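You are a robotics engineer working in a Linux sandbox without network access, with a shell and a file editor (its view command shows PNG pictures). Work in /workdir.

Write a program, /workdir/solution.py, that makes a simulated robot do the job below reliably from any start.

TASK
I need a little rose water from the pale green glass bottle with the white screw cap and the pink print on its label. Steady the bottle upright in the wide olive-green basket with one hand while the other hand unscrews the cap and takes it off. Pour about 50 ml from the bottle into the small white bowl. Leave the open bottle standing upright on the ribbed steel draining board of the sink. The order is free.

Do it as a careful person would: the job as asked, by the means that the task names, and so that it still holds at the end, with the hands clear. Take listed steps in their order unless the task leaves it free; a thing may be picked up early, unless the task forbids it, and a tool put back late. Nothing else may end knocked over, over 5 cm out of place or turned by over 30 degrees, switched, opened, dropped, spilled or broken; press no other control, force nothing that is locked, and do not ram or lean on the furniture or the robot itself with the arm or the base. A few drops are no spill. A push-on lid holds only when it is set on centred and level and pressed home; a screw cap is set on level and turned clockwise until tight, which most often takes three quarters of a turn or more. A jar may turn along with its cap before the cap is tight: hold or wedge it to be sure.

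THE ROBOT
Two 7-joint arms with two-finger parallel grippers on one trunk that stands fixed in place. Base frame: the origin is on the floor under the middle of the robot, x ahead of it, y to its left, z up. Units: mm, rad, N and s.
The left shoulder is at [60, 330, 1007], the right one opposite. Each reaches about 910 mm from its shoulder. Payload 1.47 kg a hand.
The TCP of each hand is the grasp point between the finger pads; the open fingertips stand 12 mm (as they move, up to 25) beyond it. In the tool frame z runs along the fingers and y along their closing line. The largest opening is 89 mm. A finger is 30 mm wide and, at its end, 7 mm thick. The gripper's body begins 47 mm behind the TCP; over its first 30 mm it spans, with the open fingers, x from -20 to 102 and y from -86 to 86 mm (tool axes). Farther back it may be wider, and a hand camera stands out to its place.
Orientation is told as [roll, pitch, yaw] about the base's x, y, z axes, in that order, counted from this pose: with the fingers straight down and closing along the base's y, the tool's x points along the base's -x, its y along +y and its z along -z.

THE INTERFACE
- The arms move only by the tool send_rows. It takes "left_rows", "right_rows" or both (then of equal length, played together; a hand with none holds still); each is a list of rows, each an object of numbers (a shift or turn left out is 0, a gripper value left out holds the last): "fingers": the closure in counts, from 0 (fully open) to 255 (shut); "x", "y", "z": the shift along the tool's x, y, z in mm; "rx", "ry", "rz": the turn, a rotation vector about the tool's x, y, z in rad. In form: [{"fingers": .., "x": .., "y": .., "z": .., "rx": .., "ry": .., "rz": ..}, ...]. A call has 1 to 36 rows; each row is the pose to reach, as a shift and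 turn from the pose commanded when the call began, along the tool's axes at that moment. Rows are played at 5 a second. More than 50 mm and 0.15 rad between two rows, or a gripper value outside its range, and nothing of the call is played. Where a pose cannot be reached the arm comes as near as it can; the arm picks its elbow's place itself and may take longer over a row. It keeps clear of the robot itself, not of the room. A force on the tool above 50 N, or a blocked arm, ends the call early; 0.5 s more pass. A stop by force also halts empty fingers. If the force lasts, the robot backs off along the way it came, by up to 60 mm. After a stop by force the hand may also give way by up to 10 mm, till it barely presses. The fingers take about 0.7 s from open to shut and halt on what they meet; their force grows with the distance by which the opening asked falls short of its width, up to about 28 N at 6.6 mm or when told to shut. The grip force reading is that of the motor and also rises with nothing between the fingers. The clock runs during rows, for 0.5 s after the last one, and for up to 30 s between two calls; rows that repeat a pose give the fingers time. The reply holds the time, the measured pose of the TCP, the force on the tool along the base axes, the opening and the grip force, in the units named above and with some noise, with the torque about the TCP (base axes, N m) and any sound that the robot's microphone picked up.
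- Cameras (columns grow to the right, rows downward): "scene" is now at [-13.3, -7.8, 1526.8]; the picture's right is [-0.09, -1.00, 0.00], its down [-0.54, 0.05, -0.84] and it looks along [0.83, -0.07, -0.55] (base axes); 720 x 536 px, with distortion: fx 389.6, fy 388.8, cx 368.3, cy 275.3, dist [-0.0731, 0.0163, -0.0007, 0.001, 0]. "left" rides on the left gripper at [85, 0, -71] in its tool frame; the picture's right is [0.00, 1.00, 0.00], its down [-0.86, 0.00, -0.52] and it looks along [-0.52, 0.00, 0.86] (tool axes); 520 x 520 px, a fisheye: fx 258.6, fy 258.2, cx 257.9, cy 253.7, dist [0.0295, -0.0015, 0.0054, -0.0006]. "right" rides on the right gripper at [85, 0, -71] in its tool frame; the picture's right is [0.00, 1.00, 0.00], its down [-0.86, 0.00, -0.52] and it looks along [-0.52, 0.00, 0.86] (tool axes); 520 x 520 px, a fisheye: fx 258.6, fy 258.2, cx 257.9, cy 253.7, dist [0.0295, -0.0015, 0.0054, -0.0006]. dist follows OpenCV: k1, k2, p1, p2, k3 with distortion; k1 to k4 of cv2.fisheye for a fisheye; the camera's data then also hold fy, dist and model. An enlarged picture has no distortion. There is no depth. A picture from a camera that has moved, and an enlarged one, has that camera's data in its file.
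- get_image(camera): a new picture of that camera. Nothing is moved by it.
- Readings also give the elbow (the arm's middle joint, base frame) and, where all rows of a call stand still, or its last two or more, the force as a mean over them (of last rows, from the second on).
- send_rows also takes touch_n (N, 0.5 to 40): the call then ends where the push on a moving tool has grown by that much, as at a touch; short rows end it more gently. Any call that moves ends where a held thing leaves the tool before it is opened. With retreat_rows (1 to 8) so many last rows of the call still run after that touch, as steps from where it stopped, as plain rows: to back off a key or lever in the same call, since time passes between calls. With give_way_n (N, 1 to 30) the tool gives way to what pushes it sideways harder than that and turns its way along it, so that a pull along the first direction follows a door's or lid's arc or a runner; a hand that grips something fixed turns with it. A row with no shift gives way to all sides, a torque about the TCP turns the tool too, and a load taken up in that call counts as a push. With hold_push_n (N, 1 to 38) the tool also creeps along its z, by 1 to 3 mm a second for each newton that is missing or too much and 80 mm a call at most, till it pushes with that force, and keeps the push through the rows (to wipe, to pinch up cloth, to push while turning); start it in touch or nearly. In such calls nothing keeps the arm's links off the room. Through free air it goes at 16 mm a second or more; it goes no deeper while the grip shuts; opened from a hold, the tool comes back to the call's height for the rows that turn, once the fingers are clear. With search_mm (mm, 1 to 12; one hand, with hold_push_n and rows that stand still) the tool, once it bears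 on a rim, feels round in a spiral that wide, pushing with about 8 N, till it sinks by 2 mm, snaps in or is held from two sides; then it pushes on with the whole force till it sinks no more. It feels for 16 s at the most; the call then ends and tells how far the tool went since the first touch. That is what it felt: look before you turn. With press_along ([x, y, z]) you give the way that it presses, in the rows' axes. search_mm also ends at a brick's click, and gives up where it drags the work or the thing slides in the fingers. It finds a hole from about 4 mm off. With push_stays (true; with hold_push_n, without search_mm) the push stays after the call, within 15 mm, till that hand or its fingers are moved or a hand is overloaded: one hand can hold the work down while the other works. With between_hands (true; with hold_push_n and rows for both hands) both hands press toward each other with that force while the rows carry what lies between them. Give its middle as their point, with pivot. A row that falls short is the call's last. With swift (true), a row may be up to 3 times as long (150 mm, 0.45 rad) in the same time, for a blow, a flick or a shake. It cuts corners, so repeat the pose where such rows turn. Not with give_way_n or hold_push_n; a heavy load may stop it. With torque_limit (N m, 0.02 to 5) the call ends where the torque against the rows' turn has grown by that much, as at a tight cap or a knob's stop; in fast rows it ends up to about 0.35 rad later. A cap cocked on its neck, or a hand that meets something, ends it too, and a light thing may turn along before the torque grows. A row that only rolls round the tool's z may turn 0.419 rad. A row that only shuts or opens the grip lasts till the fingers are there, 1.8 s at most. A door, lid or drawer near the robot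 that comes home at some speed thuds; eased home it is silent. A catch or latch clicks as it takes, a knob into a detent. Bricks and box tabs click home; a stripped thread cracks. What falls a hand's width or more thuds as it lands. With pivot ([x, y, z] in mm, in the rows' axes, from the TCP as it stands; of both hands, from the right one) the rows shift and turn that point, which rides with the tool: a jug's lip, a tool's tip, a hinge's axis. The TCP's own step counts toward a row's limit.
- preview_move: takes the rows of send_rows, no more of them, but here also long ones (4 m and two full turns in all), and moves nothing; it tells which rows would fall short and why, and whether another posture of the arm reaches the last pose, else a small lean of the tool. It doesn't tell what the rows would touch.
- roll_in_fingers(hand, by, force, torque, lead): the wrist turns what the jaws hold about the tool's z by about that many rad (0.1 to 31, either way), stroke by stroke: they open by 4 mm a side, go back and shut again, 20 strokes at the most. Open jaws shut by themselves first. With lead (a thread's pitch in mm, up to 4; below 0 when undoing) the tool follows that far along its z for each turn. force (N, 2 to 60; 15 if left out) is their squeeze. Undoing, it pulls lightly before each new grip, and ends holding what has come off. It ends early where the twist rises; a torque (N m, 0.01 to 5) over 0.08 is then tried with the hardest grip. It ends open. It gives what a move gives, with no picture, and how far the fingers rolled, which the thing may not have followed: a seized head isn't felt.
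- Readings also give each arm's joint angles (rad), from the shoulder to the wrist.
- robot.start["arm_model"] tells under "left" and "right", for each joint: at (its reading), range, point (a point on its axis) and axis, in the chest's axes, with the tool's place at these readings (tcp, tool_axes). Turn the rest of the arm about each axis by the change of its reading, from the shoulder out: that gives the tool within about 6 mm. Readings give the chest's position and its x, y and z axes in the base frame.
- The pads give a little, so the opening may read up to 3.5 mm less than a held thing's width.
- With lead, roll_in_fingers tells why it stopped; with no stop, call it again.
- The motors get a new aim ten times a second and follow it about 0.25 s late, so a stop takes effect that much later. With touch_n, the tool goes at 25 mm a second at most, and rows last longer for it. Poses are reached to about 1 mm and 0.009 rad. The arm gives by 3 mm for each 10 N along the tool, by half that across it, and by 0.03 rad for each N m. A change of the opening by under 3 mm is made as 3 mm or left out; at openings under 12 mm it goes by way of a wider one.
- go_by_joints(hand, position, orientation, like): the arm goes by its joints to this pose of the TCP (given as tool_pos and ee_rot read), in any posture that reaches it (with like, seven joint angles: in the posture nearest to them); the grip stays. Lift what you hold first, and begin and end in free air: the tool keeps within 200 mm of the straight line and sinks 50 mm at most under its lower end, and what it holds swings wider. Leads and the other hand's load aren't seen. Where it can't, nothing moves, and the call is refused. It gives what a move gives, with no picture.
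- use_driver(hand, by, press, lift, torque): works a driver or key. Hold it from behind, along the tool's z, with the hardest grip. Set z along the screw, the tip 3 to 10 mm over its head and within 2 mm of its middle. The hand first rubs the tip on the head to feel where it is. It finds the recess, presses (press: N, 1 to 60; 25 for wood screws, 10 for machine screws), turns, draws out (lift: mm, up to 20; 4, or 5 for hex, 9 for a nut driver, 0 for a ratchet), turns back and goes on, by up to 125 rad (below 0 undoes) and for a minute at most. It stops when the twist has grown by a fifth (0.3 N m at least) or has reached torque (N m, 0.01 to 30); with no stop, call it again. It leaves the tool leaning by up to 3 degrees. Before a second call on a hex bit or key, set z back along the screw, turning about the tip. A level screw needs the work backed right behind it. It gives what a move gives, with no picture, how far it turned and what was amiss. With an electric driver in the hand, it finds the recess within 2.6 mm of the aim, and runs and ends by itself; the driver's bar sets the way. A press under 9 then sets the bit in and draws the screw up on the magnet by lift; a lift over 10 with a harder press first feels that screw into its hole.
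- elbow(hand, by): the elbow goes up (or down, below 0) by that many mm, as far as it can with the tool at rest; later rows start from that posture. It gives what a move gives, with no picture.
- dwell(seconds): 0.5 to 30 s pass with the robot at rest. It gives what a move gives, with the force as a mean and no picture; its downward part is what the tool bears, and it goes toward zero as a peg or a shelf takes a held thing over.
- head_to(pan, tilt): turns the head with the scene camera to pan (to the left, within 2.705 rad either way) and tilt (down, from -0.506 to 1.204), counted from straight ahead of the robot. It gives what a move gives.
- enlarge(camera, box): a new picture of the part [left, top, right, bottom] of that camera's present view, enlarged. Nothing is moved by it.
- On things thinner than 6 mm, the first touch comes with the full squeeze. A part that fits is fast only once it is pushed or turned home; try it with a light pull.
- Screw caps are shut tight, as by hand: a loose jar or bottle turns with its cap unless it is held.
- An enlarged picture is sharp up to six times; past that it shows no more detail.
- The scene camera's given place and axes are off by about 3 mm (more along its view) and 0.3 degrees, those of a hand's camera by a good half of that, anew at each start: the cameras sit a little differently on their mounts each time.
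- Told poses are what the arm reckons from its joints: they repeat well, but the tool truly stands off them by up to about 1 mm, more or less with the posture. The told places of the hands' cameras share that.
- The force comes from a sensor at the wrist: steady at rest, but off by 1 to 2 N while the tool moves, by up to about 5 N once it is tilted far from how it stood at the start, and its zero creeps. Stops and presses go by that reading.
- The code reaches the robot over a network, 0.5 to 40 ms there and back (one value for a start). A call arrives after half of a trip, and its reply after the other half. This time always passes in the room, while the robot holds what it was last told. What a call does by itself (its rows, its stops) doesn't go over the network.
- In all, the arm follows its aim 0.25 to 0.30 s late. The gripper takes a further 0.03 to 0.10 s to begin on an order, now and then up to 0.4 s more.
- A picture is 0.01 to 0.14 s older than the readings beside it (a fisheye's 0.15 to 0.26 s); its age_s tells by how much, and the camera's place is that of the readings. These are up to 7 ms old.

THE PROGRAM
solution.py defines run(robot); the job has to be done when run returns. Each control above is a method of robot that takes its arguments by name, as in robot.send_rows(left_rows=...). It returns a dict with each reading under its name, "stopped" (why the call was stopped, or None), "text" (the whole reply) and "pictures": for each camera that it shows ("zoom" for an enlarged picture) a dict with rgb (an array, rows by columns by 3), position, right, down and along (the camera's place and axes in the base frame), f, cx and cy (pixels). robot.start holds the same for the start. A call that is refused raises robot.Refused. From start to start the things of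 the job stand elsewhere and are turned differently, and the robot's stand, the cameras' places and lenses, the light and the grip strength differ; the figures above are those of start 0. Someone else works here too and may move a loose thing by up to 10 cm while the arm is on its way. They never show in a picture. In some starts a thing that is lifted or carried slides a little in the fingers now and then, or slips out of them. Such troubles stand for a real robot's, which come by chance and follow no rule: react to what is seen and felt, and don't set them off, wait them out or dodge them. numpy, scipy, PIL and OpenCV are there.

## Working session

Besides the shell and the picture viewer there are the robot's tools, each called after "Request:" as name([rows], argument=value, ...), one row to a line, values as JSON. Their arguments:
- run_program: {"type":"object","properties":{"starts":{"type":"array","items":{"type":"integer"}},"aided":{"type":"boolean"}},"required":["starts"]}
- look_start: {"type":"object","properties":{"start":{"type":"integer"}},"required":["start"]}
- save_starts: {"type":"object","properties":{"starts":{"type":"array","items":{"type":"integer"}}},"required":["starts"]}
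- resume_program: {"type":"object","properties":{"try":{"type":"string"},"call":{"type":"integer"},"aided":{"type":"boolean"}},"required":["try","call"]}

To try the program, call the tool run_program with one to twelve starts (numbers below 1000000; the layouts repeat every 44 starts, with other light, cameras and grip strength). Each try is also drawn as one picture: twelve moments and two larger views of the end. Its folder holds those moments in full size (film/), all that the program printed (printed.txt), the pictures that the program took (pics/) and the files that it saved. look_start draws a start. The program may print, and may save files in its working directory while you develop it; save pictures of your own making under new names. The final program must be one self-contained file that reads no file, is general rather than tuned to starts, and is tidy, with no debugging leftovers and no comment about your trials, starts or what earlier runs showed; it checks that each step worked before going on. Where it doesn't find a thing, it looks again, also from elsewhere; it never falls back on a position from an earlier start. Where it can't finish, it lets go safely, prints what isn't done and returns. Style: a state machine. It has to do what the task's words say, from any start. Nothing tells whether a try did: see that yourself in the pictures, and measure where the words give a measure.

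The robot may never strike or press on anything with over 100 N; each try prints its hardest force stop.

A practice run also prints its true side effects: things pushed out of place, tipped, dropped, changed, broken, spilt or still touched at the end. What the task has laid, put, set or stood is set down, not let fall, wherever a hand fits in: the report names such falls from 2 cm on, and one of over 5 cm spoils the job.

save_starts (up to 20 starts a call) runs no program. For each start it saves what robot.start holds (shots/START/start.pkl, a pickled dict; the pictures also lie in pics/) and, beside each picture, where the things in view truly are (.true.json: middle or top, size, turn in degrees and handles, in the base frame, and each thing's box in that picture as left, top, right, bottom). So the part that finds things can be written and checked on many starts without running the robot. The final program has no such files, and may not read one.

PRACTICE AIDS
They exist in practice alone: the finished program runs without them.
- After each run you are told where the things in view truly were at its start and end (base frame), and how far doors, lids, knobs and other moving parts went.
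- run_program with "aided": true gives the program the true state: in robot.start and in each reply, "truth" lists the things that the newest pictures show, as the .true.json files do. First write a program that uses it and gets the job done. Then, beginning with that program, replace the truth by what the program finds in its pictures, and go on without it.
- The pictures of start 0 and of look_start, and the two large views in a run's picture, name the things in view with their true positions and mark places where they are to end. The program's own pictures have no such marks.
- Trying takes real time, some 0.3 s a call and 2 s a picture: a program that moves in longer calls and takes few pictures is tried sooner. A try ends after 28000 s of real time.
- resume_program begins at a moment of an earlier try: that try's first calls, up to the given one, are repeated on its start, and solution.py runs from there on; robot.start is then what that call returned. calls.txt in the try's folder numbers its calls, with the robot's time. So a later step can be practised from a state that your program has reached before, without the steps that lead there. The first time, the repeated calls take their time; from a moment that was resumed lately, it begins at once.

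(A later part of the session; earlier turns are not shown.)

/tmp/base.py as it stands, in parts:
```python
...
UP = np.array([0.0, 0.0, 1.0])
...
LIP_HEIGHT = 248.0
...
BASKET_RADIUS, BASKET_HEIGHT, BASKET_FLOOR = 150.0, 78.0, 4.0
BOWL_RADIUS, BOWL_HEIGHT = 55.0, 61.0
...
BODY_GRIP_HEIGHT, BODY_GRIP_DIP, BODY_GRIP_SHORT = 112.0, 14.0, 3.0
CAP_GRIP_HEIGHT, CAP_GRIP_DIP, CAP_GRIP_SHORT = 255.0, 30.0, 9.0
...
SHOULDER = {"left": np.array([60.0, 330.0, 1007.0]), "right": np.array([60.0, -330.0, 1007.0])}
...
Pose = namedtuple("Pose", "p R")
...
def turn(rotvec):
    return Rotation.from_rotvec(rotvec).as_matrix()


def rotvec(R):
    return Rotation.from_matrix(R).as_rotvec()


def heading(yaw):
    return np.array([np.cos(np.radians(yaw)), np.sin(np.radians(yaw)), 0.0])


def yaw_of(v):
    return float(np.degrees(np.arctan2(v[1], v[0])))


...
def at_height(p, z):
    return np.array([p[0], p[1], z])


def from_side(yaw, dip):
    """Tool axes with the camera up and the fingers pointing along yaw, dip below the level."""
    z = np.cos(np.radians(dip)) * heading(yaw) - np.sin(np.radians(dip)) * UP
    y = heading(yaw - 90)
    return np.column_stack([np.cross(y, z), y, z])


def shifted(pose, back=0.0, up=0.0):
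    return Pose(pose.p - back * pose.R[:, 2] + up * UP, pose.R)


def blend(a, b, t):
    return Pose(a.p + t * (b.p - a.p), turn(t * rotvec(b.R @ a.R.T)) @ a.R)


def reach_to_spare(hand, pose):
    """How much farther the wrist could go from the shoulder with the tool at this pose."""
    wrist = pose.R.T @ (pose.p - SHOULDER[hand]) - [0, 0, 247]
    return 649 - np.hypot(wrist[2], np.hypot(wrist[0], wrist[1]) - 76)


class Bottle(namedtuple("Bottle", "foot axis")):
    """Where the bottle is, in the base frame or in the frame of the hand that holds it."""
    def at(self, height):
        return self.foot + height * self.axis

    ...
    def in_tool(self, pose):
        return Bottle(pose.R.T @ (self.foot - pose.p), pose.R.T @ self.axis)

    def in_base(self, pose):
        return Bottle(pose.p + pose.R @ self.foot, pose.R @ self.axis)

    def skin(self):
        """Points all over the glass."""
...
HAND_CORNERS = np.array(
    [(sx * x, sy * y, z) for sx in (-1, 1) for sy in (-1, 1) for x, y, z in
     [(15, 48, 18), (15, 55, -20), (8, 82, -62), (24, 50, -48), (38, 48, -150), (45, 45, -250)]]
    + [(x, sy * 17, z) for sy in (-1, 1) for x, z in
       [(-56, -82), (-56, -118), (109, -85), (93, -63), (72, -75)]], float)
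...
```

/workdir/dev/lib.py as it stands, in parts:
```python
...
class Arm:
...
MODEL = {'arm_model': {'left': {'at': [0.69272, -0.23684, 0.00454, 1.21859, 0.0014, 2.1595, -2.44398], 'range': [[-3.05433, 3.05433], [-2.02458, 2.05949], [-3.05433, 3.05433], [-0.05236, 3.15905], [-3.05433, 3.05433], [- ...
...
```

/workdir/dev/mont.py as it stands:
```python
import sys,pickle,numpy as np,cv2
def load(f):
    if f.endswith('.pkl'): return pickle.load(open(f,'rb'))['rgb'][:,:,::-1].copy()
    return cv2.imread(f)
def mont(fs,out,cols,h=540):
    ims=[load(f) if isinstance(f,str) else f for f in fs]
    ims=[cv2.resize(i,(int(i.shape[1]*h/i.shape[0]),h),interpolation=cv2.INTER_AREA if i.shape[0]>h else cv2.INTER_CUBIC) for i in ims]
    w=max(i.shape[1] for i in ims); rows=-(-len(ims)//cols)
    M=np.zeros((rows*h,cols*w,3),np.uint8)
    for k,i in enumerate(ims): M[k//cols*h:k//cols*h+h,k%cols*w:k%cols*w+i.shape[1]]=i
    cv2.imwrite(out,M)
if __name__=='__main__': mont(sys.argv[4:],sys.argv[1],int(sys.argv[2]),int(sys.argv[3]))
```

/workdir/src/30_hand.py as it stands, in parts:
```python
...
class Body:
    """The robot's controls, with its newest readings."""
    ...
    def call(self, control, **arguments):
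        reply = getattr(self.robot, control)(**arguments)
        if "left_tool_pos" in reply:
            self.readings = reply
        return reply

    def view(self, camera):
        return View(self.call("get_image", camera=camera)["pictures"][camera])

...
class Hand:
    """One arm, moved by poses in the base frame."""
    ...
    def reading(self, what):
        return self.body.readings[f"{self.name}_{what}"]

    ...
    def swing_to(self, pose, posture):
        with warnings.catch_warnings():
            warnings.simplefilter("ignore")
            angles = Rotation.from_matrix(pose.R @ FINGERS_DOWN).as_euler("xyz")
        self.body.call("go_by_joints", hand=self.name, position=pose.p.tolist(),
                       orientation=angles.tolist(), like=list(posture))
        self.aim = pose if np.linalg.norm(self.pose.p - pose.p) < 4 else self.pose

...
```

```bash
cd /workdir; cat > dev/k5.py <<'E'
import sys; sys.path.insert(0,'dev'); sys.path.insert(0,'/tmp')
from lib import Arm, MODEL
from base import *
np.set_printoptions(precision=2, suppress=True, linewidth=200)
def K(ax,a):
    c,s=np.cos(a),np.sin(a); x,y,z=ax; C=1-c
    return np.array([[c+x*x*C,x*y*C-z*s,x*z*C+y*s],[y*x*C+z*s,c+y*y*C,y*z*C-x*s],[z*x*C-y*s,z*y*C+x*s,c+z*z*C]])
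def fk(s,q):
    R=np.eye(3); t=np.zeros(3); P=np.zeros((7,3)); A=np.zeros((7,3))
    for i in range(7):
        Ri=K(s.ax[i],q[i]-s.at[i]); P[i]=R@s.pt[i]+t; A[i]=R@s.ax[i]
        t=R@(s.pt[i]-Ri@s.pt[i])+t; R=R@Ri
    return R@s.tcp+t,R@s.R,P,A
def rv(R):
    v=np.array([R[2,1]-R[1,2],R[0,2]-R[2,0],R[1,0]-R[0,1]])/2; n=np.linalg.norm(v)
    return v*(np.arctan2(n,(np.trace(R)-1)/2)/n) if n>1e-9 else v
def solve(a,q,pose,n=12):
    for k in range(n):
        pp,RR,P,A=fk(a,q); e=np.r_[(pose.p-pp)/300,rv(pose.R@RR.T)]
        D=pp-P; J=np.vstack([np.array([A[:,1]*D[:,2]-A[:,2]*D[:,1],A[:,2]*D[:,0]-A[:,0]*D[:,2],A[:,0]*D[:,1]-A[:,1]*D[:,0]])/300,A.T])
        if np.linalg.norm(e)<1e-3: return q,True,P,J
        d=J.T@np.linalg.solve(J@J.T+1e-4*np.eye(6),e)
        q=np.clip(q+d*min(1,0.25/np.abs(d).max()),a.rng[:,0],a.rng[:,1])
    return q,False,P,J
def dense(st,step=20,sw=0.07):
    out=[st[0]]
    for a,b in zip(st,st[1:]):
        n=int(np.ceil(max(np.linalg.norm(b.p-a.p)/step,np.linalg.norm(rotvec(b.R@a.R.T))/sw,1)))
        out+=[blend(a,b,t) for t in np.arange(1,n+1)/n]
    return out
def run(a,like,path):
    q,ok,P,J=solve(a,np.array(like,float),path[0],60)
    if not ok: return None
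    Q=[q];El=[];S=[];W=[]
    for pose in path:
        q,ok,P,J=solve(a,q,pose)
        if not ok: return None
        Q.append(q);El.append(P[2:4]);S.append(np.linalg.svd(J,compute_uv=False)[-1]);W.append(P[5])
    Q=np.array(Q);El=np.array(El)
    return dict(Q=Q,lim=min((Q-a.rng[:,0]).min(),(a.rng[:,1]-Q).min()),jump=np.abs(np.diff(Q,axis=0)).max(),sv=min(S),ey=El[:,:,1].min(),eY=El[:,:,1].max(),ez=El[:,:,2].min(),W=np.array(W))
def seeds(a,pose,n=150,rng=np.random.default_rng(0)):
    out=[]
    for i in range(n):
        q,ok,P,J=solve(a,rng.uniform(a.rng[:,0],a.rng[:,1])*0.8,pose,80)
        if ok and all(np.abs(q-o).max()>0.35 for o in out): out.append(q)
    return out
def cap_path(C,dip=30,half=30,off=0):
    mid=yaw_of(C-SHOULDER['right'])+off
    def cap(yaw,up=0):
        R=from_side(yaw,dip); return Pose(C+(CAP_GRIP_HEIGHT+up)*UP-CAP_GRIP_SHORT*R[:,2],R)
    R=from_side(10,30); over=Pose(C+[20,-330,16]-9*R[:,2],R)
    return dense([shifted(cap(mid),120,20),shifted(cap(mid-half),70),cap(mid-half),cap(mid+half),cap(mid+half,45),shifted(over,0,230),over,shifted(over,40,230)])
if __name__=='__main__':
    a=Arm(MODEL,'right'); Cs=[np.array([x,y,894.]) for x in (680,760,830) for y in (-130,10)]
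    path=cap_path(np.array([760,-60,894.])); res=[]
    for q in seeds(a,path[0],250):
        r=run(a,q,path)
        if r is None or r['ey']<-560: continue
        rs=[run(a,q,cap_path(C)) for C in Cs]; good=[x for x in rs if x]
        if good: print(q,len(good),{k:round(float(f(x[k] for x in good)),2) for k,f in (('lim',min),('jump',max),('sv',min),('ey',min),('ez',min))})
E
time python3 dev/k5.py
```

```text
[ 0.2  -0.06  0.17  1.88  0.03  0.27 -0.02] 5 {'lim': 0.56, 'jump': 0.49, 'sv': 0.05, 'ey': -505.68, 'ez': 1133.73}
[-1.21  0.42  1.78  1.81 -0.96  0.47  0.64] 3 {'lim': 0.46, 'jump': 0.46, 'sv': 0.07, 'ey': -552.49, 'ez': 1085.61}
[ 0.66 -0.06 -0.28  1.88 -0.05  0.27  0.04] 5 {'lim': 0.71, 'jump': 0.46, 'sv': 0.09, 'ey': -516.12, 'ez': 1143.11}
[-2.04 -1.69  0.61  1.83  2.33  1.76 -0.56] 3 {'lim': 0.0, 'jump': 0.1, 'sv': 0.22, 'ey': -277.63, 'ez': 878.57}
[ 1.23 -0.09 -0.85  1.88 -0.19  0.27  0.13] 5 {'lim': 0.24, 'jump': 0.46, 'sv': 0.06, 'ey': -527.65, 'ez': 1157.57}
[-1.4  -0.84  1.23  1.76  1.46  0.85 -0.81] 5 {'lim': 0.36, 'jump': 0.13, 'sv': 0.2, 'ey': -271.69, 'ez': 1088.41}
[-0.94 -0.18  1.25  1.86  0.47  0.31 -0.34] 4 {'lim': 0.0, 'jump': 0.3, 'sv': 0.05, 'ey': -562.48, 'ez': 1165.97}
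[ 1.64 -0.17 -1.22  1.86 -0.44  0.3   0.31] 2 {'lim': 0.32, 'jump': 0.46, 'sv': 0.08, 'ey': -469.48, 'ez': 1255.77}
[-0.26 -0.07  0.61  1.88  0.12  0.27 -0.08] 5 {'lim': 0.0, 'jump': 0.32, 'sv': 0.02, 'ey': -551.43, 'ez': 1122.49}
[ 1.9   0.51 -1.79  1.79  1.09  0.54 -0.7 ] 5 {'lim': 0.7, 'jump': 0.36, 'sv': 0.04, 'ey': -571.17, 'ez': 1129.35}
[-1.14 -0.34  1.36  1.82  0.83  0.41 -0.57] 5 {'lim': 0.06, 'jump': 0.38, 'sv': 0.07, 'ey': -560.6, 'ez': 1145.34}
[ 1.86 -0.32 -1.36  1.83 -0.79  0.39  0.54] 3 {'lim': 0.37, 'jump': 0.46, 'sv': 0.08, 'ey': -491.79, 'ez': 1207.15}
[-1.63 -1.23  1.01  1.77  1.82  1.26 -0.78] 5 {'lim': 0.39, 'jump': 0.12, 'sv': 0.21, 'ey': -253.72, 'ez': 1000.28}
[ 1.49  1.27 -2.16  1.78  1.86  1.3  -0.77] 5 {'lim': 0.43, 'jump': 0.12, 'sv': 0.21, 'ey': -253.27, 'ez': 989.84}
real	0m4.637s
user	0m4.769s
sys	0m0.031s
```

```bash
cd /workdir; cat > dev/k6.py <<'E'
import sys; sys.path.insert(0,'dev')
from k5 import *
def cap_path(C,dip=30,half=30,off=0):
    mid=yaw_of(C-SHOULDER['right'])+off
    def cap(yaw,up=0):
        R=from_side(yaw,dip); return Pose(C+(CAP_GRIP_HEIGHT+up)*UP-CAP_GRIP_SHORT*R[:,2],R)
    half=max(h for h in range(15,36) if h==15 or reach_to_spare('right',cap(mid+h,45))>12)
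    return dense([shifted(cap(mid),120,20),shifted(cap(mid-half),70),cap(mid-half),cap(mid+half),cap(mid+half,45),shifted(cap(mid,45),80)])
def stow_path(C):
    R=from_side(5,30); over=Pose(C+[20,-330,16]-9*R[:,2],R)
    return dense([shifted(over,0,200),over,shifted(over,40,200)])
def carry_path(C):
    R=from_side(yaw_of(C-SHOULDER['right'])+8,14); g=Pose(C+112*UP,R); d=Pose(C+[-67,-250,108],from_side(10,14))
    return dense([shifted(g,150,60),shifted(g,75,20),g,shifted(g,0,100),shifted(d,0,104),d,shifted(d,75,25),shifted(d,110,110)])
a=Arm(MODEL,'right'); Cs=[np.array([x,y,894.]) for x in (690,760,820) for y in (-120,0)]
for fn in (cap_path,stow_path,carry_path):
    path=fn(np.array([760,-60,894.])); out=[]
    for q in seeds(a,path[0],400):
        r=run(a,q,path)
        if r is None or r['ey']<-560 or q[1]<-0.3: continue
        rs=[run(a,q,fn(C)) for C in Cs]; good=[x for x in rs if x]
        if len(good)>=len(Cs)-1: out.append((min(x['sv'] for x in good),q,len(good),{k:round(float(f(x[k] for x in good)),2) for k,f in (('lim',min),('jump',max),('sv',min),('ey',min),('eY',max),('ez',min))}))
    print(fn.__name__)
    for o in sorted(out,key=lambda o:-o[0])[:10]: print(*o[1:])
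E
time python3 dev/k6.py
```

```text
cap_path
[-0.21  1.78  2.66  1.84 -2.49  1.87  0.45] 6 {'lim': 0.05, 'jump': 0.17, 'sv': 0.15, 'ey': -451.39, 'eY': -252.99, 'ez': 885.14}
[ 1.49  1.27 -2.16  1.78  1.86  1.3  -0.77] 6 {'lim': 0.42, 'jump': 0.16, 'sv': 0.14, 'ey': -219.18, 'eY': -35.72, 'ez': 987.13}
[-0.75  1.28  2.17  1.78 -1.86  1.3   0.77] 6 {'lim': 0.51, 'jump': 0.16, 'sv': 0.14, 'ey': -567.86, 'eY': -288.57, 'ez': 1012.43}
[ 1.7   0.92 -1.95  1.76  1.54  0.93 -0.81] 6 {'lim': 0.68, 'jump': 0.16, 'sv': 0.14, 'ey': -234.62, 'eY': -42.82, 'ez': 1062.65}
[-1.01  0.83  1.91  1.76 -1.46  0.84  0.81] 6 {'lim': 0.76, 'jump': 0.17, 'sv': 0.14, 'ey': -556.28, 'eY': -281.55, 'ez': 1086.82}
[ 1.9   0.51 -1.79  1.79  1.09  0.54 -0.7 ] 6 {'lim': 0.76, 'jump': 0.33, 'sv': 0.11, 'ey': -385.38, 'eY': -62.72, 'ez': 1120.29}
[ 1.23 -0.09 -0.85  1.88 -0.19  0.27  0.13] 6 {'lim': 0.8, 'jump': 0.41, 'sv': 0.09, 'ey': -433.07, 'eY': -131.49, 'ez': 1163.96}
[-0.94 -0.18  1.25  1.86  0.47  0.31 -0.34] 6 {'lim': 0.03, 'jump': 0.27, 'sv': 0.09, 'ey': -377.49, 'eY': -88.24, 'ez': 1153.47}
[ 0.2  -0.06  0.17  1.88  0.03  0.27 -0.02] 6 {'lim': 0.03, 'jump': 0.39, 'sv': 0.09, 'ey': -491.88, 'eY': -216.57, 'ez': 1164.18}
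[-0.26 -0.07  0.61  1.88  0.12  0.27 -0.08] 6 {'lim': 0.0, 'jump': 0.33, 'sv': 0.08, 'ey': -514.14, 'eY': -139.13, 'ez': 1137.18}
stow_path
[ 0.77  1.65 -2.12  1.76  2.41  1.48 -0.84] 6 {'lim': 0.03, 'jump': 0.05, 'sv': 0.4, 'ey': -228.8, 'eY': -76.17, 'ez': 876.7}
[ 0.96  1.07 -1.7   1.7   1.95  1.   -1.12] 6 {'lim': 0.63, 'jump': 0.06, 'sv': 0.34, 'ey': -221.08, 'eY': -64.98, 'ez': 1058.03}
[ 0.92  0.65 -1.32  1.67  1.63  0.62 -1.21] 6 {'lim': 0.66, 'jump': 0.12, 'sv': 0.18, 'ey': -264.44, 'eY': -142.97, 'ez': 1132.94}
[-0.73  0.34  0.71  1.81  0.08  0.04 -0.33] 6 {'lim': 0.84, 'jump': 0.28, 'sv': 0.06, 'ey': -511.44, 'eY': -348.46, 'ez': 1158.48}
[-0.09  0.27  0.06  1.74  0.86  0.13 -0.93] 6 {'lim': 0.35, 'jump': 0.37, 'sv': 0.05, 'ey': -466.13, 'eY': -308.42, 'ez': 1155.06}
[ 0.66  0.4  -0.86  1.68  1.34  0.36 -1.18] 6 {'lim': 0.59, 'jump': 0.44, 'sv': 0.05, 'ey': -353.56, 'eY': -217.79, 'ez': 1168.54}
[ 0.3   0.3  -0.39  1.71  1.11  0.22 -1.08] 6 {'lim': 0.46, 'jump': 0.32, 'sv': 0.05, 'ey': -347.15, 'eY': -275.99, 'ez': 1180.75}
[-0.42  0.29  0.41  1.78  0.57  0.07 -0.72] 6 {'lim': 0.35, 'jump': 0.43, 'sv': 0.04, 'ey': -519.46, 'eY': -273.87, 'ez': 1157.47}
[-0.99  0.46  0.97  1.77 -0.67  0.09  0.26] 6 {'lim': 0.88, 'jump': 0.63, 'sv': 0.04, 'ey': -485.42, 'eY': -302.87, 'ez': 1153.41}
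[ 2.86 -0.28 -2.88  1.76  0.71  0.1  -0.83] 5 {'lim': 0.0, 'jump': 0.28, 'sv': 0.02, 'ey': -545.93, 'eY': -318.76, 'ez': 1133.85}
carry_path
[ 1.44  2.03 -2.08  2.36  2.79  1.52 -0.86] 6 {'lim': 0.0, 'jump': 0.09, 'sv': 0.31, 'ey': -134.43, 'eY': -46.32, 'ez': 869.4}
[ 1.87  0.85 -1.82  2.23  2.32  0.84 -1.7 ] 6 {'lim': 0.35, 'jump': 0.09, 'sv': 0.28, 'ey': -162.18, 'eY': -71.48, 'ez': 1092.41}
[ 1.31  1.   -1.72  2.12 -0.77 -1.29  1.46] 5 {'lim': 0.06, 'jump': 0.1, 'sv': 0.18, 'ey': -229.4, 'eY': -71.95, 'ez': 1091.84}
[-1.1   0.64  1.69  2.35  0.43 -0.6  -0.97] 6 {'lim': 0.37, 'jump': 0.16, 'sv': 0.14, 'ey': -566.38, 'eY': -281.65, 'ez': 1122.86}
[-0.08  0.09  0.22  2.31 -0.6  -0.65  0.39] 6 {'lim': 0.34, 'jump': 0.12, 'sv': 0.13, 'ey': -398.42, 'eY': -271.51, 'ez': 1145.7}
[-0.71  0.13  0.9   2.33 -0.51 -0.62  0.25] 6 {'lim': 0.37, 'jump': 0.21, 'sv': 0.11, 'ey': -458.27, 'eY': -186.3, 'ez': 1141.5}
[ 0.88  0.13 -0.8   2.29 -0.7  -0.71  0.56] 5 {'lim': 0.35, 'jump': 0.28, 'sv': 0.1, 'ey': -451.05, 'eY': -191.91, 'ez': 1161.41}
[-2.2  -0.14  2.27  2.28 -0.71 -0.72  0.58] 5 {'lim': 0.24, 'jump': 0.37, 'sv': 0.09, 'ey': -457.17, 'eY': -185.03, 'ez': 1158.86}
[ 0.51  0.1  -0.4   2.3  -0.66 -0.68  0.48] 6 {'lim': 0.33, 'jump': 0.25, 'sv': 0.06, 'ey': -397.76, 'eY': -228.91, 'ez': 1140.46}
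[-1.13  0.42  1.55  2.38  0.03 -0.55 -0.46] 6 {'lim': 0.37, 'jump': 0.44, 'sv': 0.06, 'ey': -511.81, 'eY': -210.64, 'ez': 1133.6}
real	0m13.370s
user	0m13.537s
sys	0m0.020s
```

```bash
cd /workdir/runs/014_start4; python3 ../../dev/mont.py /tmp/a.png 4 480 e60_right.pkl e60_right_z17.pkl e80_right_z21.pkl e90_right.pkl p91_right_z22.pkl p93_right_z24.pkl q0_right_z26.pkl q1_right_z28.pkl
```

```text
(no output)
```

View /tmp/a.png

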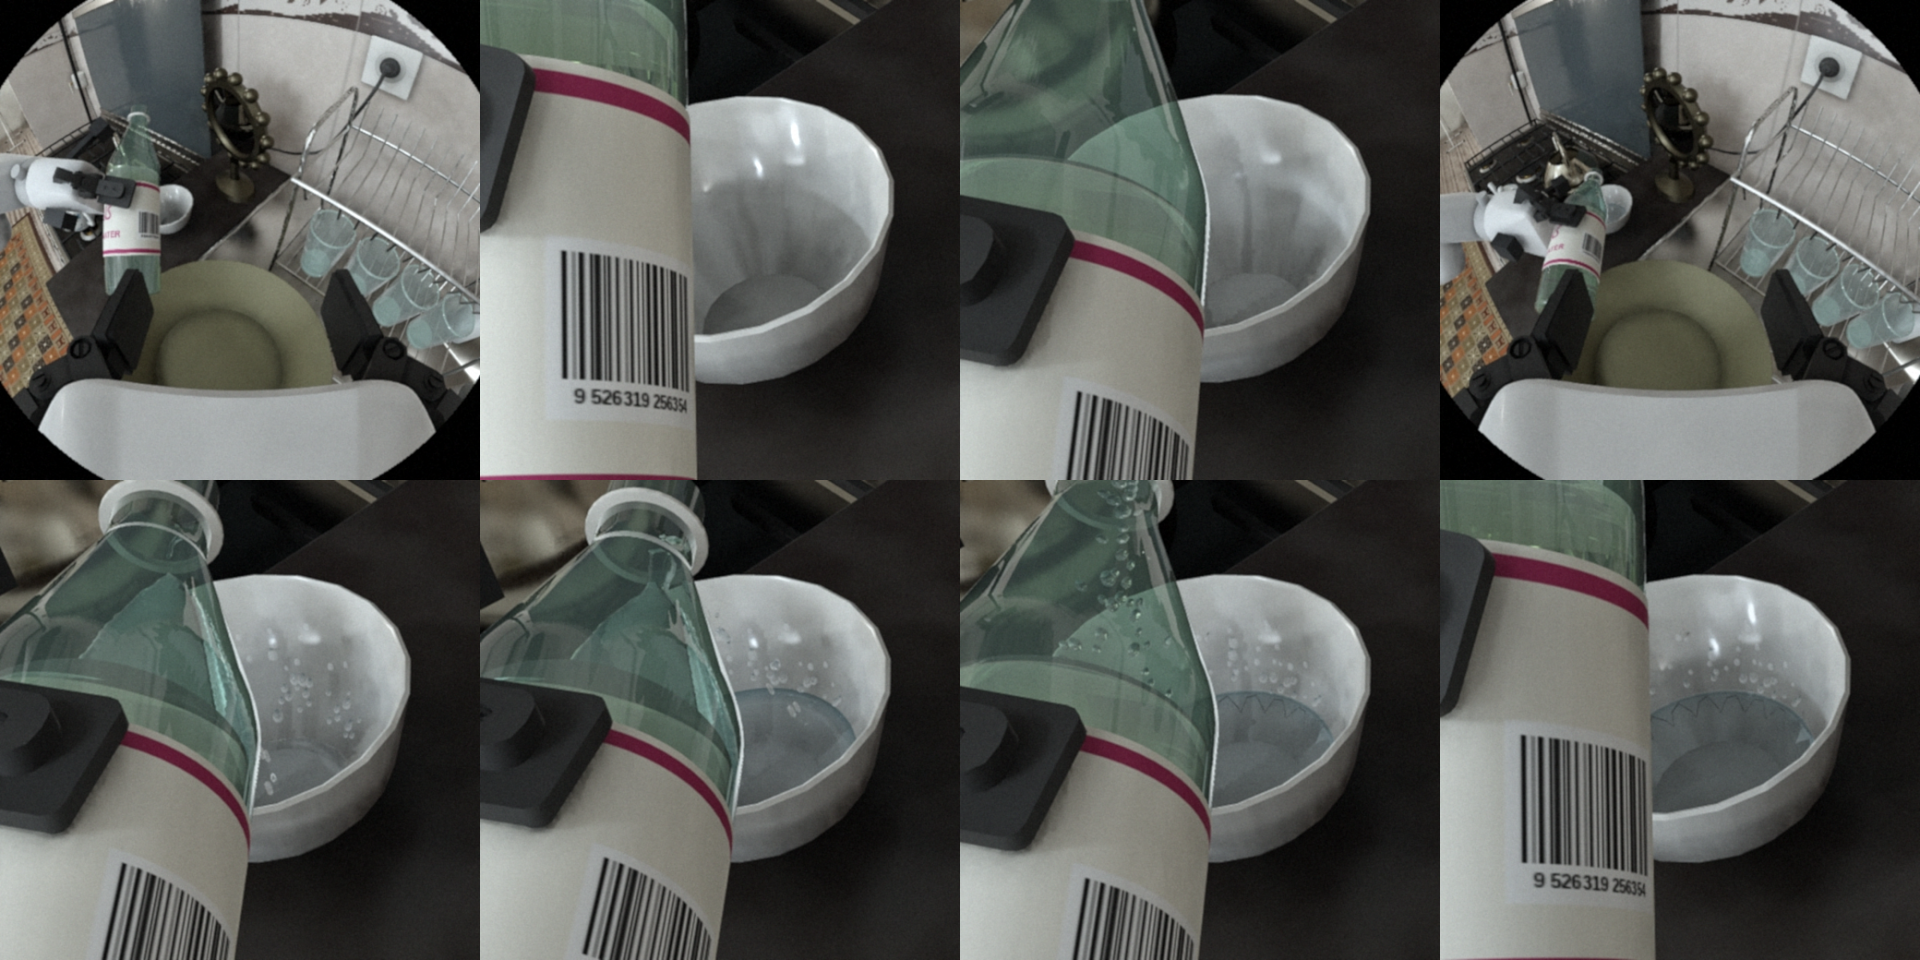

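```bash
cd /workdir; cat > dev/k7.py <<'E'
import sys; sys.path.insert(0,'dev')
from k5 import *
top=890
def planner(C,W,held):
    def floor(P):
        f = np.full(len(P),float(top))
        f = np.where(np.hypot(*(P - C)[:, :2].T) < BASKET_RADIUS + 15, top + BASKET_HEIGHT, f)
        return np.where(np.hypot(*(P - W)[:, :2].T) < BOWL_RADIUS + 12, np.maximum(f, top + BOWL_HEIGHT), f)
    def pour(yaw, tilt):
        d = heading(yaw + 90); R = turn(np.radians(tilt) * np.cross(UP, d)) @ from_side(yaw, BODY_GRIP_DIP)
        Rm = turn(np.radians(max(tilt, 60)) * np.cross(UP, d)) @ from_side(yaw, BODY_GRIP_DIP)
        p = at_height(W + 3 * d - Rm @ held.at(LIP_HEIGHT), 0)
        P = p + np.vstack([HAND_CORNERS, held.skin()]) @ R.T
        f = floor(P) if tilt > 60 else np.maximum(floor(P), top + BASKET_HEIGHT + 8)
        z = max((f + 14 - P[:, 2]).max(), top + BOWL_HEIGHT + 42 - (R @ held.at(LIP_HEIGHT))[2])
        return Pose(p + z * UP, R)
    def cost(yaw):
        sp=[reach_to_spare('left', pour(yaw, t)) for t in (0, 60, 80, 100)]
        return held.in_base(pour(yaw, 88)).at(LIP_HEIGHT)[2] + 5 * max(0, 25 - min(sp)) + 0.5 * abs(yaw + 48)+ 2*max(0,max(sp)-330)
    return pour,min(range(-76, -10, 3), key=cost)
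def left_path(C,W):
    R=from_side(yaw_of(C-SHOULDER['left'])-8,14); g=Pose(C+112*UP-3*R[:,2],R); held=Bottle(C,UP).in_tool(g)
    pour,yaw=planner(C,W,held); up=shifted(g,0,100)
    st=[shifted(g,150,60),shifted(g,75,20),g,up,Pose(at_height(pour(yaw,0).p,up.p[2]),pour(yaw,0).R)]+[pour(yaw,t) for t in range(10,111,10)]
    return dense(st),yaw,held.in_base(pour(yaw,90)).at(248)[2],[reach_to_spare('left',pour(yaw,t)).round() for t in (0,90)]
L=[([810,-60],[949,206]),([760,-60],[929,257]),([710,-110],[602,160]),([810,-10],[707,311]),([760,-60],[798,231]),([710,-60],[645,272]),([810,-110],[699,150]),([810,-110],[894,155]),([710,-10],[879,236]),([810,-110],[980,140]),([710,-10],[600,315])]
L=[(np.array(c+[894.]),np.array(w+[920.])) for c,w in L]
if __name__=='__main__':
    a=Arm(MODEL,'left'); paths=[left_path(C,W) for C,W in L]
    for (C,W),p in zip(L,paths): print(C,W,p[1:])
    paths=[p[0] for p in paths]; out=[]
    for q in seeds(a,paths[4][0],300):
        r=run(a,q,paths[4])
        if r is None or q[1]<-0.3: continue
        rs=[run(a,q,p) for p in paths]; good=[x for x in rs if x]
        if len(good)>=len(L)-2: out.append((min(x['sv'] for x in good),q,[int(x is not None) for x in rs],{k:round(float(f(x[k] for x in good)),2) for k,f in (('lim',min),('jump',max),('sv',min),('ey',min),('eY',max),('ez',min))},min(x['W'][:,2].min() for x in good).round()))
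    for o in sorted(out,key=lambda o:-o[0])[:12]: print(*o[1:])
E
time python3 dev/k7.py
```

```text
[810. -60. 894.] [949. 206. 920.] (-49, np.float64(1030.0), [np.float64(47.0), np.float64(41.0)])
[760. -60. 894.] [929. 257. 920.] (-55, np.float64(1009.7233179979681), [np.float64(60.0), np.float64(47.0)])
[ 710. -110.  894.] [602. 160. 920.] (-73, np.float64(993.0), [np.float64(330.0), np.float64(321.0)])
[810. -10. 894.] [707. 311. 920.] (-49, np.float64(993.0), [np.float64(279.0), np.float64(274.0)])
[760. -60. 894.] [798. 231. 920.] (-52, np.float64(993.0), [np.float64(192.0), np.float64(186.0)])
[710. -60. 894.] [645. 272. 920.] (-55, np.float64(993.0), [np.float64(330.0), np.float64(325.0)])
[ 810. -110.  894.] [699. 150. 920.] (-49, np.float64(993.0), [np.float64(276.0), np.float64(283.0)])
[ 810. -110.  894.] [894. 155. 920.] (-64, np.float64(993.0), [np.float64(75.0), np.float64(61.0)])
[710. -10. 894.] [879. 236. 920.] (-70, np.float64(1009.723317997968), [np.float64(70.0), np.float64(48.0)])
[ 810. -110.  894.] [980. 140. 920.] (-40, np.float64(1030.0), [np.float64(5.0), np.float64(8.0)])
[710. -10. 894.] [600. 315. 920.] (-64, np.float64(993.0), [np.float64(328.0), np.float64(316.0)])
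[ 1.66  1.6  -1.92  2.14  2.6   1.26 -1.16] [1, 1, 1, 1, 1, 1, 1, 1, 1, 0, 1] {'lim': 0.25, 'jump': 0.16, 'sv': 0.21, 'ey': 32.38, 'eY': 285.62, 'ez': 969.36} 1012.0
[-0.71  0.51  1.35  2.19  0.18 -0.52 -0.65] [1, 1, 1, 1, 1, 1, 1, 1, 1, 0, 1] {'lim': 0.4, 'jump': 0.2, 'sv': 0.17, 'ey': 219.94, 'eY': 623.06, 'ez': 981.87} 1009.0
[-0.85  1.49  1.82  2.04 -2.31  0.7   0.95] [1, 1, 1, 1, 1, 1, 1, 1, 1, 0, 1] {'lim': 0.0, 'jump': 0.22, 'sv': 0.16, 'ey': 286.55, 'eY': 620.39, 'ez': 868.65} 920.0
[-0.45  0.31  0.9   2.18 -0.31 -0.53 -0.02] [1, 1, 1, 1, 1, 1, 1, 1, 1, 0, 1] {'lim': 0.38, 'jump': 0.21, 'sv': 0.14, 'ey': 233.17, 'eY': 627.6, 'ez': 974.17} 978.0
[ 1.83  0.63 -1.59  2.03  2.31  0.66 -1.84] [1, 1, 1, 1, 1, 1, 1, 1, 1, 0, 1] {'lim': 0.47, 'jump': 0.16, 'sv': 0.08, 'ey': 81.62, 'eY': 486.99, 'ez': 1079.2} 1026.0
[ 1.17  0.12 -0.7   1.92  2.39  0.28 -2.37] [1, 1, 1, 1, 1, 1, 1, 1, 1, 0, 1] {'lim': 0.33, 'jump': 0.23, 'sv': 0.08, 'ey': 136.68, 'eY': 444.14, 'ez': 1110.26} 1031.0
[ 0.46  0.1   0.03  1.9   2.44  0.23 -2.5 ] [1, 1, 1, 1, 1, 1, 1, 1, 1, 0, 1] {'lim': 0.3, 'jump': 0.24, 'sv': 0.08, 'ey': 177.03, 'eY': 396.79, 'ez': 1113.16} 1033.0
[-0.73  0.75  1.58  2.13  0.58 -0.59 -1.22] [1, 1, 1, 1, 1, 1, 1, 1, 1, 0, 1] {'lim': 0.41, 'jump': 0.21, 'sv': 0.07, 'ey': 205.67, 'eY': 599.01, 'ez': 983.65} 1027.0
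[-0.9   1.14  1.67  1.98 -2.31  0.45  1.25] [1, 1, 1, 1, 1, 1, 1, 1, 1, 0, 1] {'lim': 0.18, 'jump': 0.41, 'sv': 0.06, 'ey': 285.03, 'eY': 619.83, 'ez': 917.35} 926.0
[ 1.61  0.22 -1.19  1.95  2.34  0.36 -2.22] [1, 1, 1, 1, 1, 1, 1, 1, 1, 0, 1] {'lim': 0.07, 'jump': 0.27, 'sv': 0.06, 'ey': 108.83, 'eY': 505.28, 'ez': 1096.17} 1028.0
[-0.88  0.72  1.48  1.87 -2.53  0.18  1.82] [1, 1, 1, 1, 1, 1, 1, 1, 0, 0, 1] {'lim': 0.27, 'jump': 0.43, 'sv': 0.03, 'ey': 261.27, 'eY': 587.03, 'ez': 949.49} 921.0
[ 0.02  0.23  0.32  2.14 -0.55 -0.58  0.32] [1, 1, 1, 1, 1, 1, 1, 1, 1, 0, 1] {'lim': 0.14, 'jump': 0.33, 'sv': 0.03, 'ey': 234.54, 'eY': 620.05, 'ez': 934.91} 924.0
real	0m5.884s
user	0m6.008s
sys	0m0.032s
```

```bash
cd /workdir; cat > dev/k8.py <<'E'
import sys; sys.path.insert(0,'dev')
from k5 import *
C=np.array([760,-60,894.])
a=Arm(MODEL,'left'); R=from_side(yaw_of(C-SHOULDER['left'])-8,14); g=Pose(C+112*UP-3*R[:,2],R)
like=[-0.7,0.5,1.35,2.2,0.2,-0.5,-0.65]
for rp in (Pose(np.array([600,380,1130.]),from_side(-20,14)),Pose(np.array([560,330,1100.]),from_side(-30,14)),Pose(np.array([600,420,1100.]),from_side(0,14))):
    r=run(a,like,dense([shifted(g,150,60),rp])); print(r['Q'][-1],r['sv'],r['W'][-1],fk(a,r['Q'][-1])[2][3])
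    q,ok,P,J=solve(a,np.array(like),rp,60); print('  direct',q,ok,P[3])
a=Arm(MODEL,'right'); like=[1.6,1.0,-1.9,1.8,1.8,1.0,-0.9]
R=from_side(21,30); g=Pose(C+255*UP,R)
for rp in (Pose(np.array([600,-380,1130.]),from_side(-10,14)),Pose(np.array([620,-420,1080.]),from_side(-15,14)),Pose(np.array([600,-350,1100.]),from_side(0,25))):
    r=run(a,like,dense([shifted(g,120,20),rp])); print(r['Q'][-1],r['sv'],r['W'][-1],fk(a,r['Q'][-1])[2][3])
    q,ok,P,J=solve(a,np.array(like),rp,60); print('  direct',q,ok,P[3])
    q0=np.array([1.293, -0.393, -0.522, 1.499, -0.209, 1.979, -2.424])
    print('  path',[fk(a,q0+t*(q-q0))[0].round().tolist() for t in np.linspace(0,1,7)])
E
python3 dev/k8.py; python3 - <<'E'
import pickle,numpy as np
np.set_printoptions(precision=2,suppress=True,linewidth=200)
for s in range(0,32,3):
    d=pickle.load(open('/workdir/shots/%d/start.pkl'%s,'rb'))
    print(s,d['left_tool_pos'],d['right_tool_pos'],d['left_ee_rot'],d['right_joint angles'],d['head pan, tilt'])
E
```

```text
[-1.99  0.81  1.94  2.51 -0.07 -0.22 -0.71] 0.28197268330173736 [ 344.96  420.27 1133.8 ] [  24.07  532.44 1222.2 ]
  direct [-1.99  0.81  1.94  2.51 -0.07 -0.22 -0.71] True [  24.06  532.44 1222.2 ]
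[-2.    0.97  1.93  2.64 -0.19 -0.16 -0.75] 0.2953444791394593 [ 315.04  411.49 1105.99] [   7.85  561.43 1186.74]
  direct [-2.    0.97  1.93  2.64 -0.19 -0.16 -0.75] True [   7.85  561.43 1186.74]
[-1.98  0.53  1.95  2.58  0.24 -0.6  -0.67] 0.2059685209119922 [ 346.08  373.09 1101.82] [  53.06  469.02 1270.08]
  direct [-1.98  0.52  1.95  2.58  0.23 -0.6  -0.65] True [  52.94  467.42 1270.91]
[ 1.63  1.23 -1.98  2.39  2.22  0.7  -1.25] 0.3325404202205461 [ 371.07 -266.27 1166.68] [  91.38  -58.26 1124.4 ]
  direct [ 1.65  1.2  -1.98  2.39  2.22  0.67 -1.28] True [  88.07  -61.77 1133.  ]
  path [[347.0, -179.0, 1254.0], [369.0, -76.0, 1139.0], [411.0, -23.0, 1035.0], [489.0, -37.0, 953.0], [580.0, -128.0, 926.0], [633.0, -263.0, 991.0], [600.0, -380.0, 1130.0]]
[ 1.48  1.28 -1.82  2.36  2.41  0.67 -1.31] 0.3319894229596736 [ 403.18 -285.79 1120.81] [ 135.87  -58.8  1103.46]
  direct [ 1.49  1.24 -1.82  2.35  2.41  0.65 -1.35] True [ 133.08  -62.12 1114.29]
  path [[347.0, -179.0, 1254.0], [367.0, -68.0, 1142.0], [413.0, -8.0, 1039.0], [501.0, -21.0, 951.0], [600.0, -124.0, 908.0], [654.0, -282.0, 954.0], [620.0, -420.0, 1080.0]]
[ 1.68  1.1  -2.02  2.39  1.98  0.85 -1.25] 0.370365763458042 [ 366.23 -277.81 1182.63] [  80.72  -74.83 1158.89]
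  direct [ 1.68  1.09 -2.02  2.39  1.98  0.84 -1.26] True [  79.32  -76.62 1162.03]
  path [[347.0, -179.0, 1254.0], [369.0, -91.0, 1141.0], [401.0, -46.0, 1040.0], [464.0, -54.0, 961.0], [544.0, -125.0, 929.0], [605.0, -239.0, 976.0], [600.0, -350.0, 1100.0]]
0 [289.6, 136.9, 1312.1] [347.3, -179.3, 1253.7] [0.0, 0.0, 0.0] [1.293, -0.393, -0.522, 1.499, -0.209, 1.979, -2.424] [-0.087, 0.578]
3 [363.5, 146.5, 1253.9] [359.5, -155.3, 1254.0] [0.0, 0.0, 0.002] [1.115, -0.278, -0.428, 1.438, -0.124, 1.955, -2.487] [0.04, 0.583]
6 [282.0, 151.5, 1300.1] [354.0, -166.5, 1254.1] [-0.002, 0.0, 0.0] [1.311, -0.349, -0.545, 1.466, -0.194, 1.97, -2.426] [-0.103, 0.461]
9 [304.8, 97.8, 1253.9] [330.9, -209.2, 1253.8] [0.001, 0.002, 0.0] [1.272, -0.496, -0.485, 1.564, -0.248, 2.011, -2.41] [0.012, 0.59]
12 [294.6, 126.6, 1308.2] [350.1, -175.6, 1254.0] [0.0, 0.0, 0.0] [1.342, -0.387, -0.555, 1.487, -0.22, 1.979, -2.409] [-0.094, 0.716]
15 [301.2, 108.4, 1253.7] [338.0, -197.3, 1254.1] [0.0, 0.002, 0.0] [1.283, -0.454, -0.503, 1.538, -0.234, 1.997, -2.416] [0.089, 0.668]
18 [306.0, 95.0, 1253.3] [336.2, -200.2, 1253.8] [0.001, 0.002, 0.002] [1.288, -0.466, -0.501, 1.545, -0.239, 2.002, -2.412] [-0.183, 0.663]
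21 [307.5, 90.4, 1254.2] [340.7, -194.3, 1276.4] [-0.002, 0.0, 0.002] [1.398, -0.408, -0.578, 1.407, -0.25, 2.068, -2.403] [-0.122, 0.703]
24 [286.7, 143.1, 1304.9] [305.8, -95.4, 1254.0] [0.0, 0.0, 0.0] [0.663, -0.267, 0.072, 1.463, 0.021, 1.946, -2.402] [0.077, 0.525]
27 [355.7, 163.6, 1254.3] [298.2, -117.2, 1295.1] [-0.002, 0.0, -0.002] [0.635, -0.23, 0.068, 1.279, 0.017, 2.091, -2.431] [0.068, 0.531]
30 [306.1, 94.0, 1253.9] [333.0, -205.6, 1254.2] [0.0, 0.0, 0.0] [1.281, -0.487, -0.492, 1.559, -0.248, 2.005, -2.41] [-0.099, 0.574]
```

```bash
cd /workdir; cat > dev/e9.py <<'E'

def run(robot):
    body = Body(robot); L, Rt = Hand(body, 'left'), Hand(body, 'right')
    def rep(h, t): print(t, body.readings['time_s'], h.name[0], h.pose.p, 'q', np.round(h.reading('joint angles'), 2).tolist(), 'elbow', h.reading('elbow'))
    for k in range(2):
        for h,p,like in ((L,Pose(np.array([600,420,1130.]),from_side(-10,14)),[-1.6,0.55,1.8,2.5,0.2,-0.45,-0.7]),(Rt,Pose(np.array([600,-380,1130.]),from_side(-10,20)),[1.65,1.1,-2.0,2.35,2.1,0.75,-1.25])):
            try: h.swing_to(p,like)
            except robot.Refused as e: print('refused',e)
            rep(h,'ready'); print([l for l in body.readings['text'].split('\n') if not l.startswith(('left_','right_'))])
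    o=robot.preview_move(left_rows=[{'z':100},{'z':200},{'z':600}]); print({k:v for k,v in o.items() if k!='pictures'})
    o=robot.preview_move(left_rows=[{'z':100},{'z':200}]); print({k:v for k,v in o.items() if k!='pictures'})
    body.call('head_to', pan=0.0, tilt=0.58); body.view('scene')
E
cat src/00_head.py src/10_view.py src/30_hand.py dev/e9.py > solution.py
```

```text
(no output)
```

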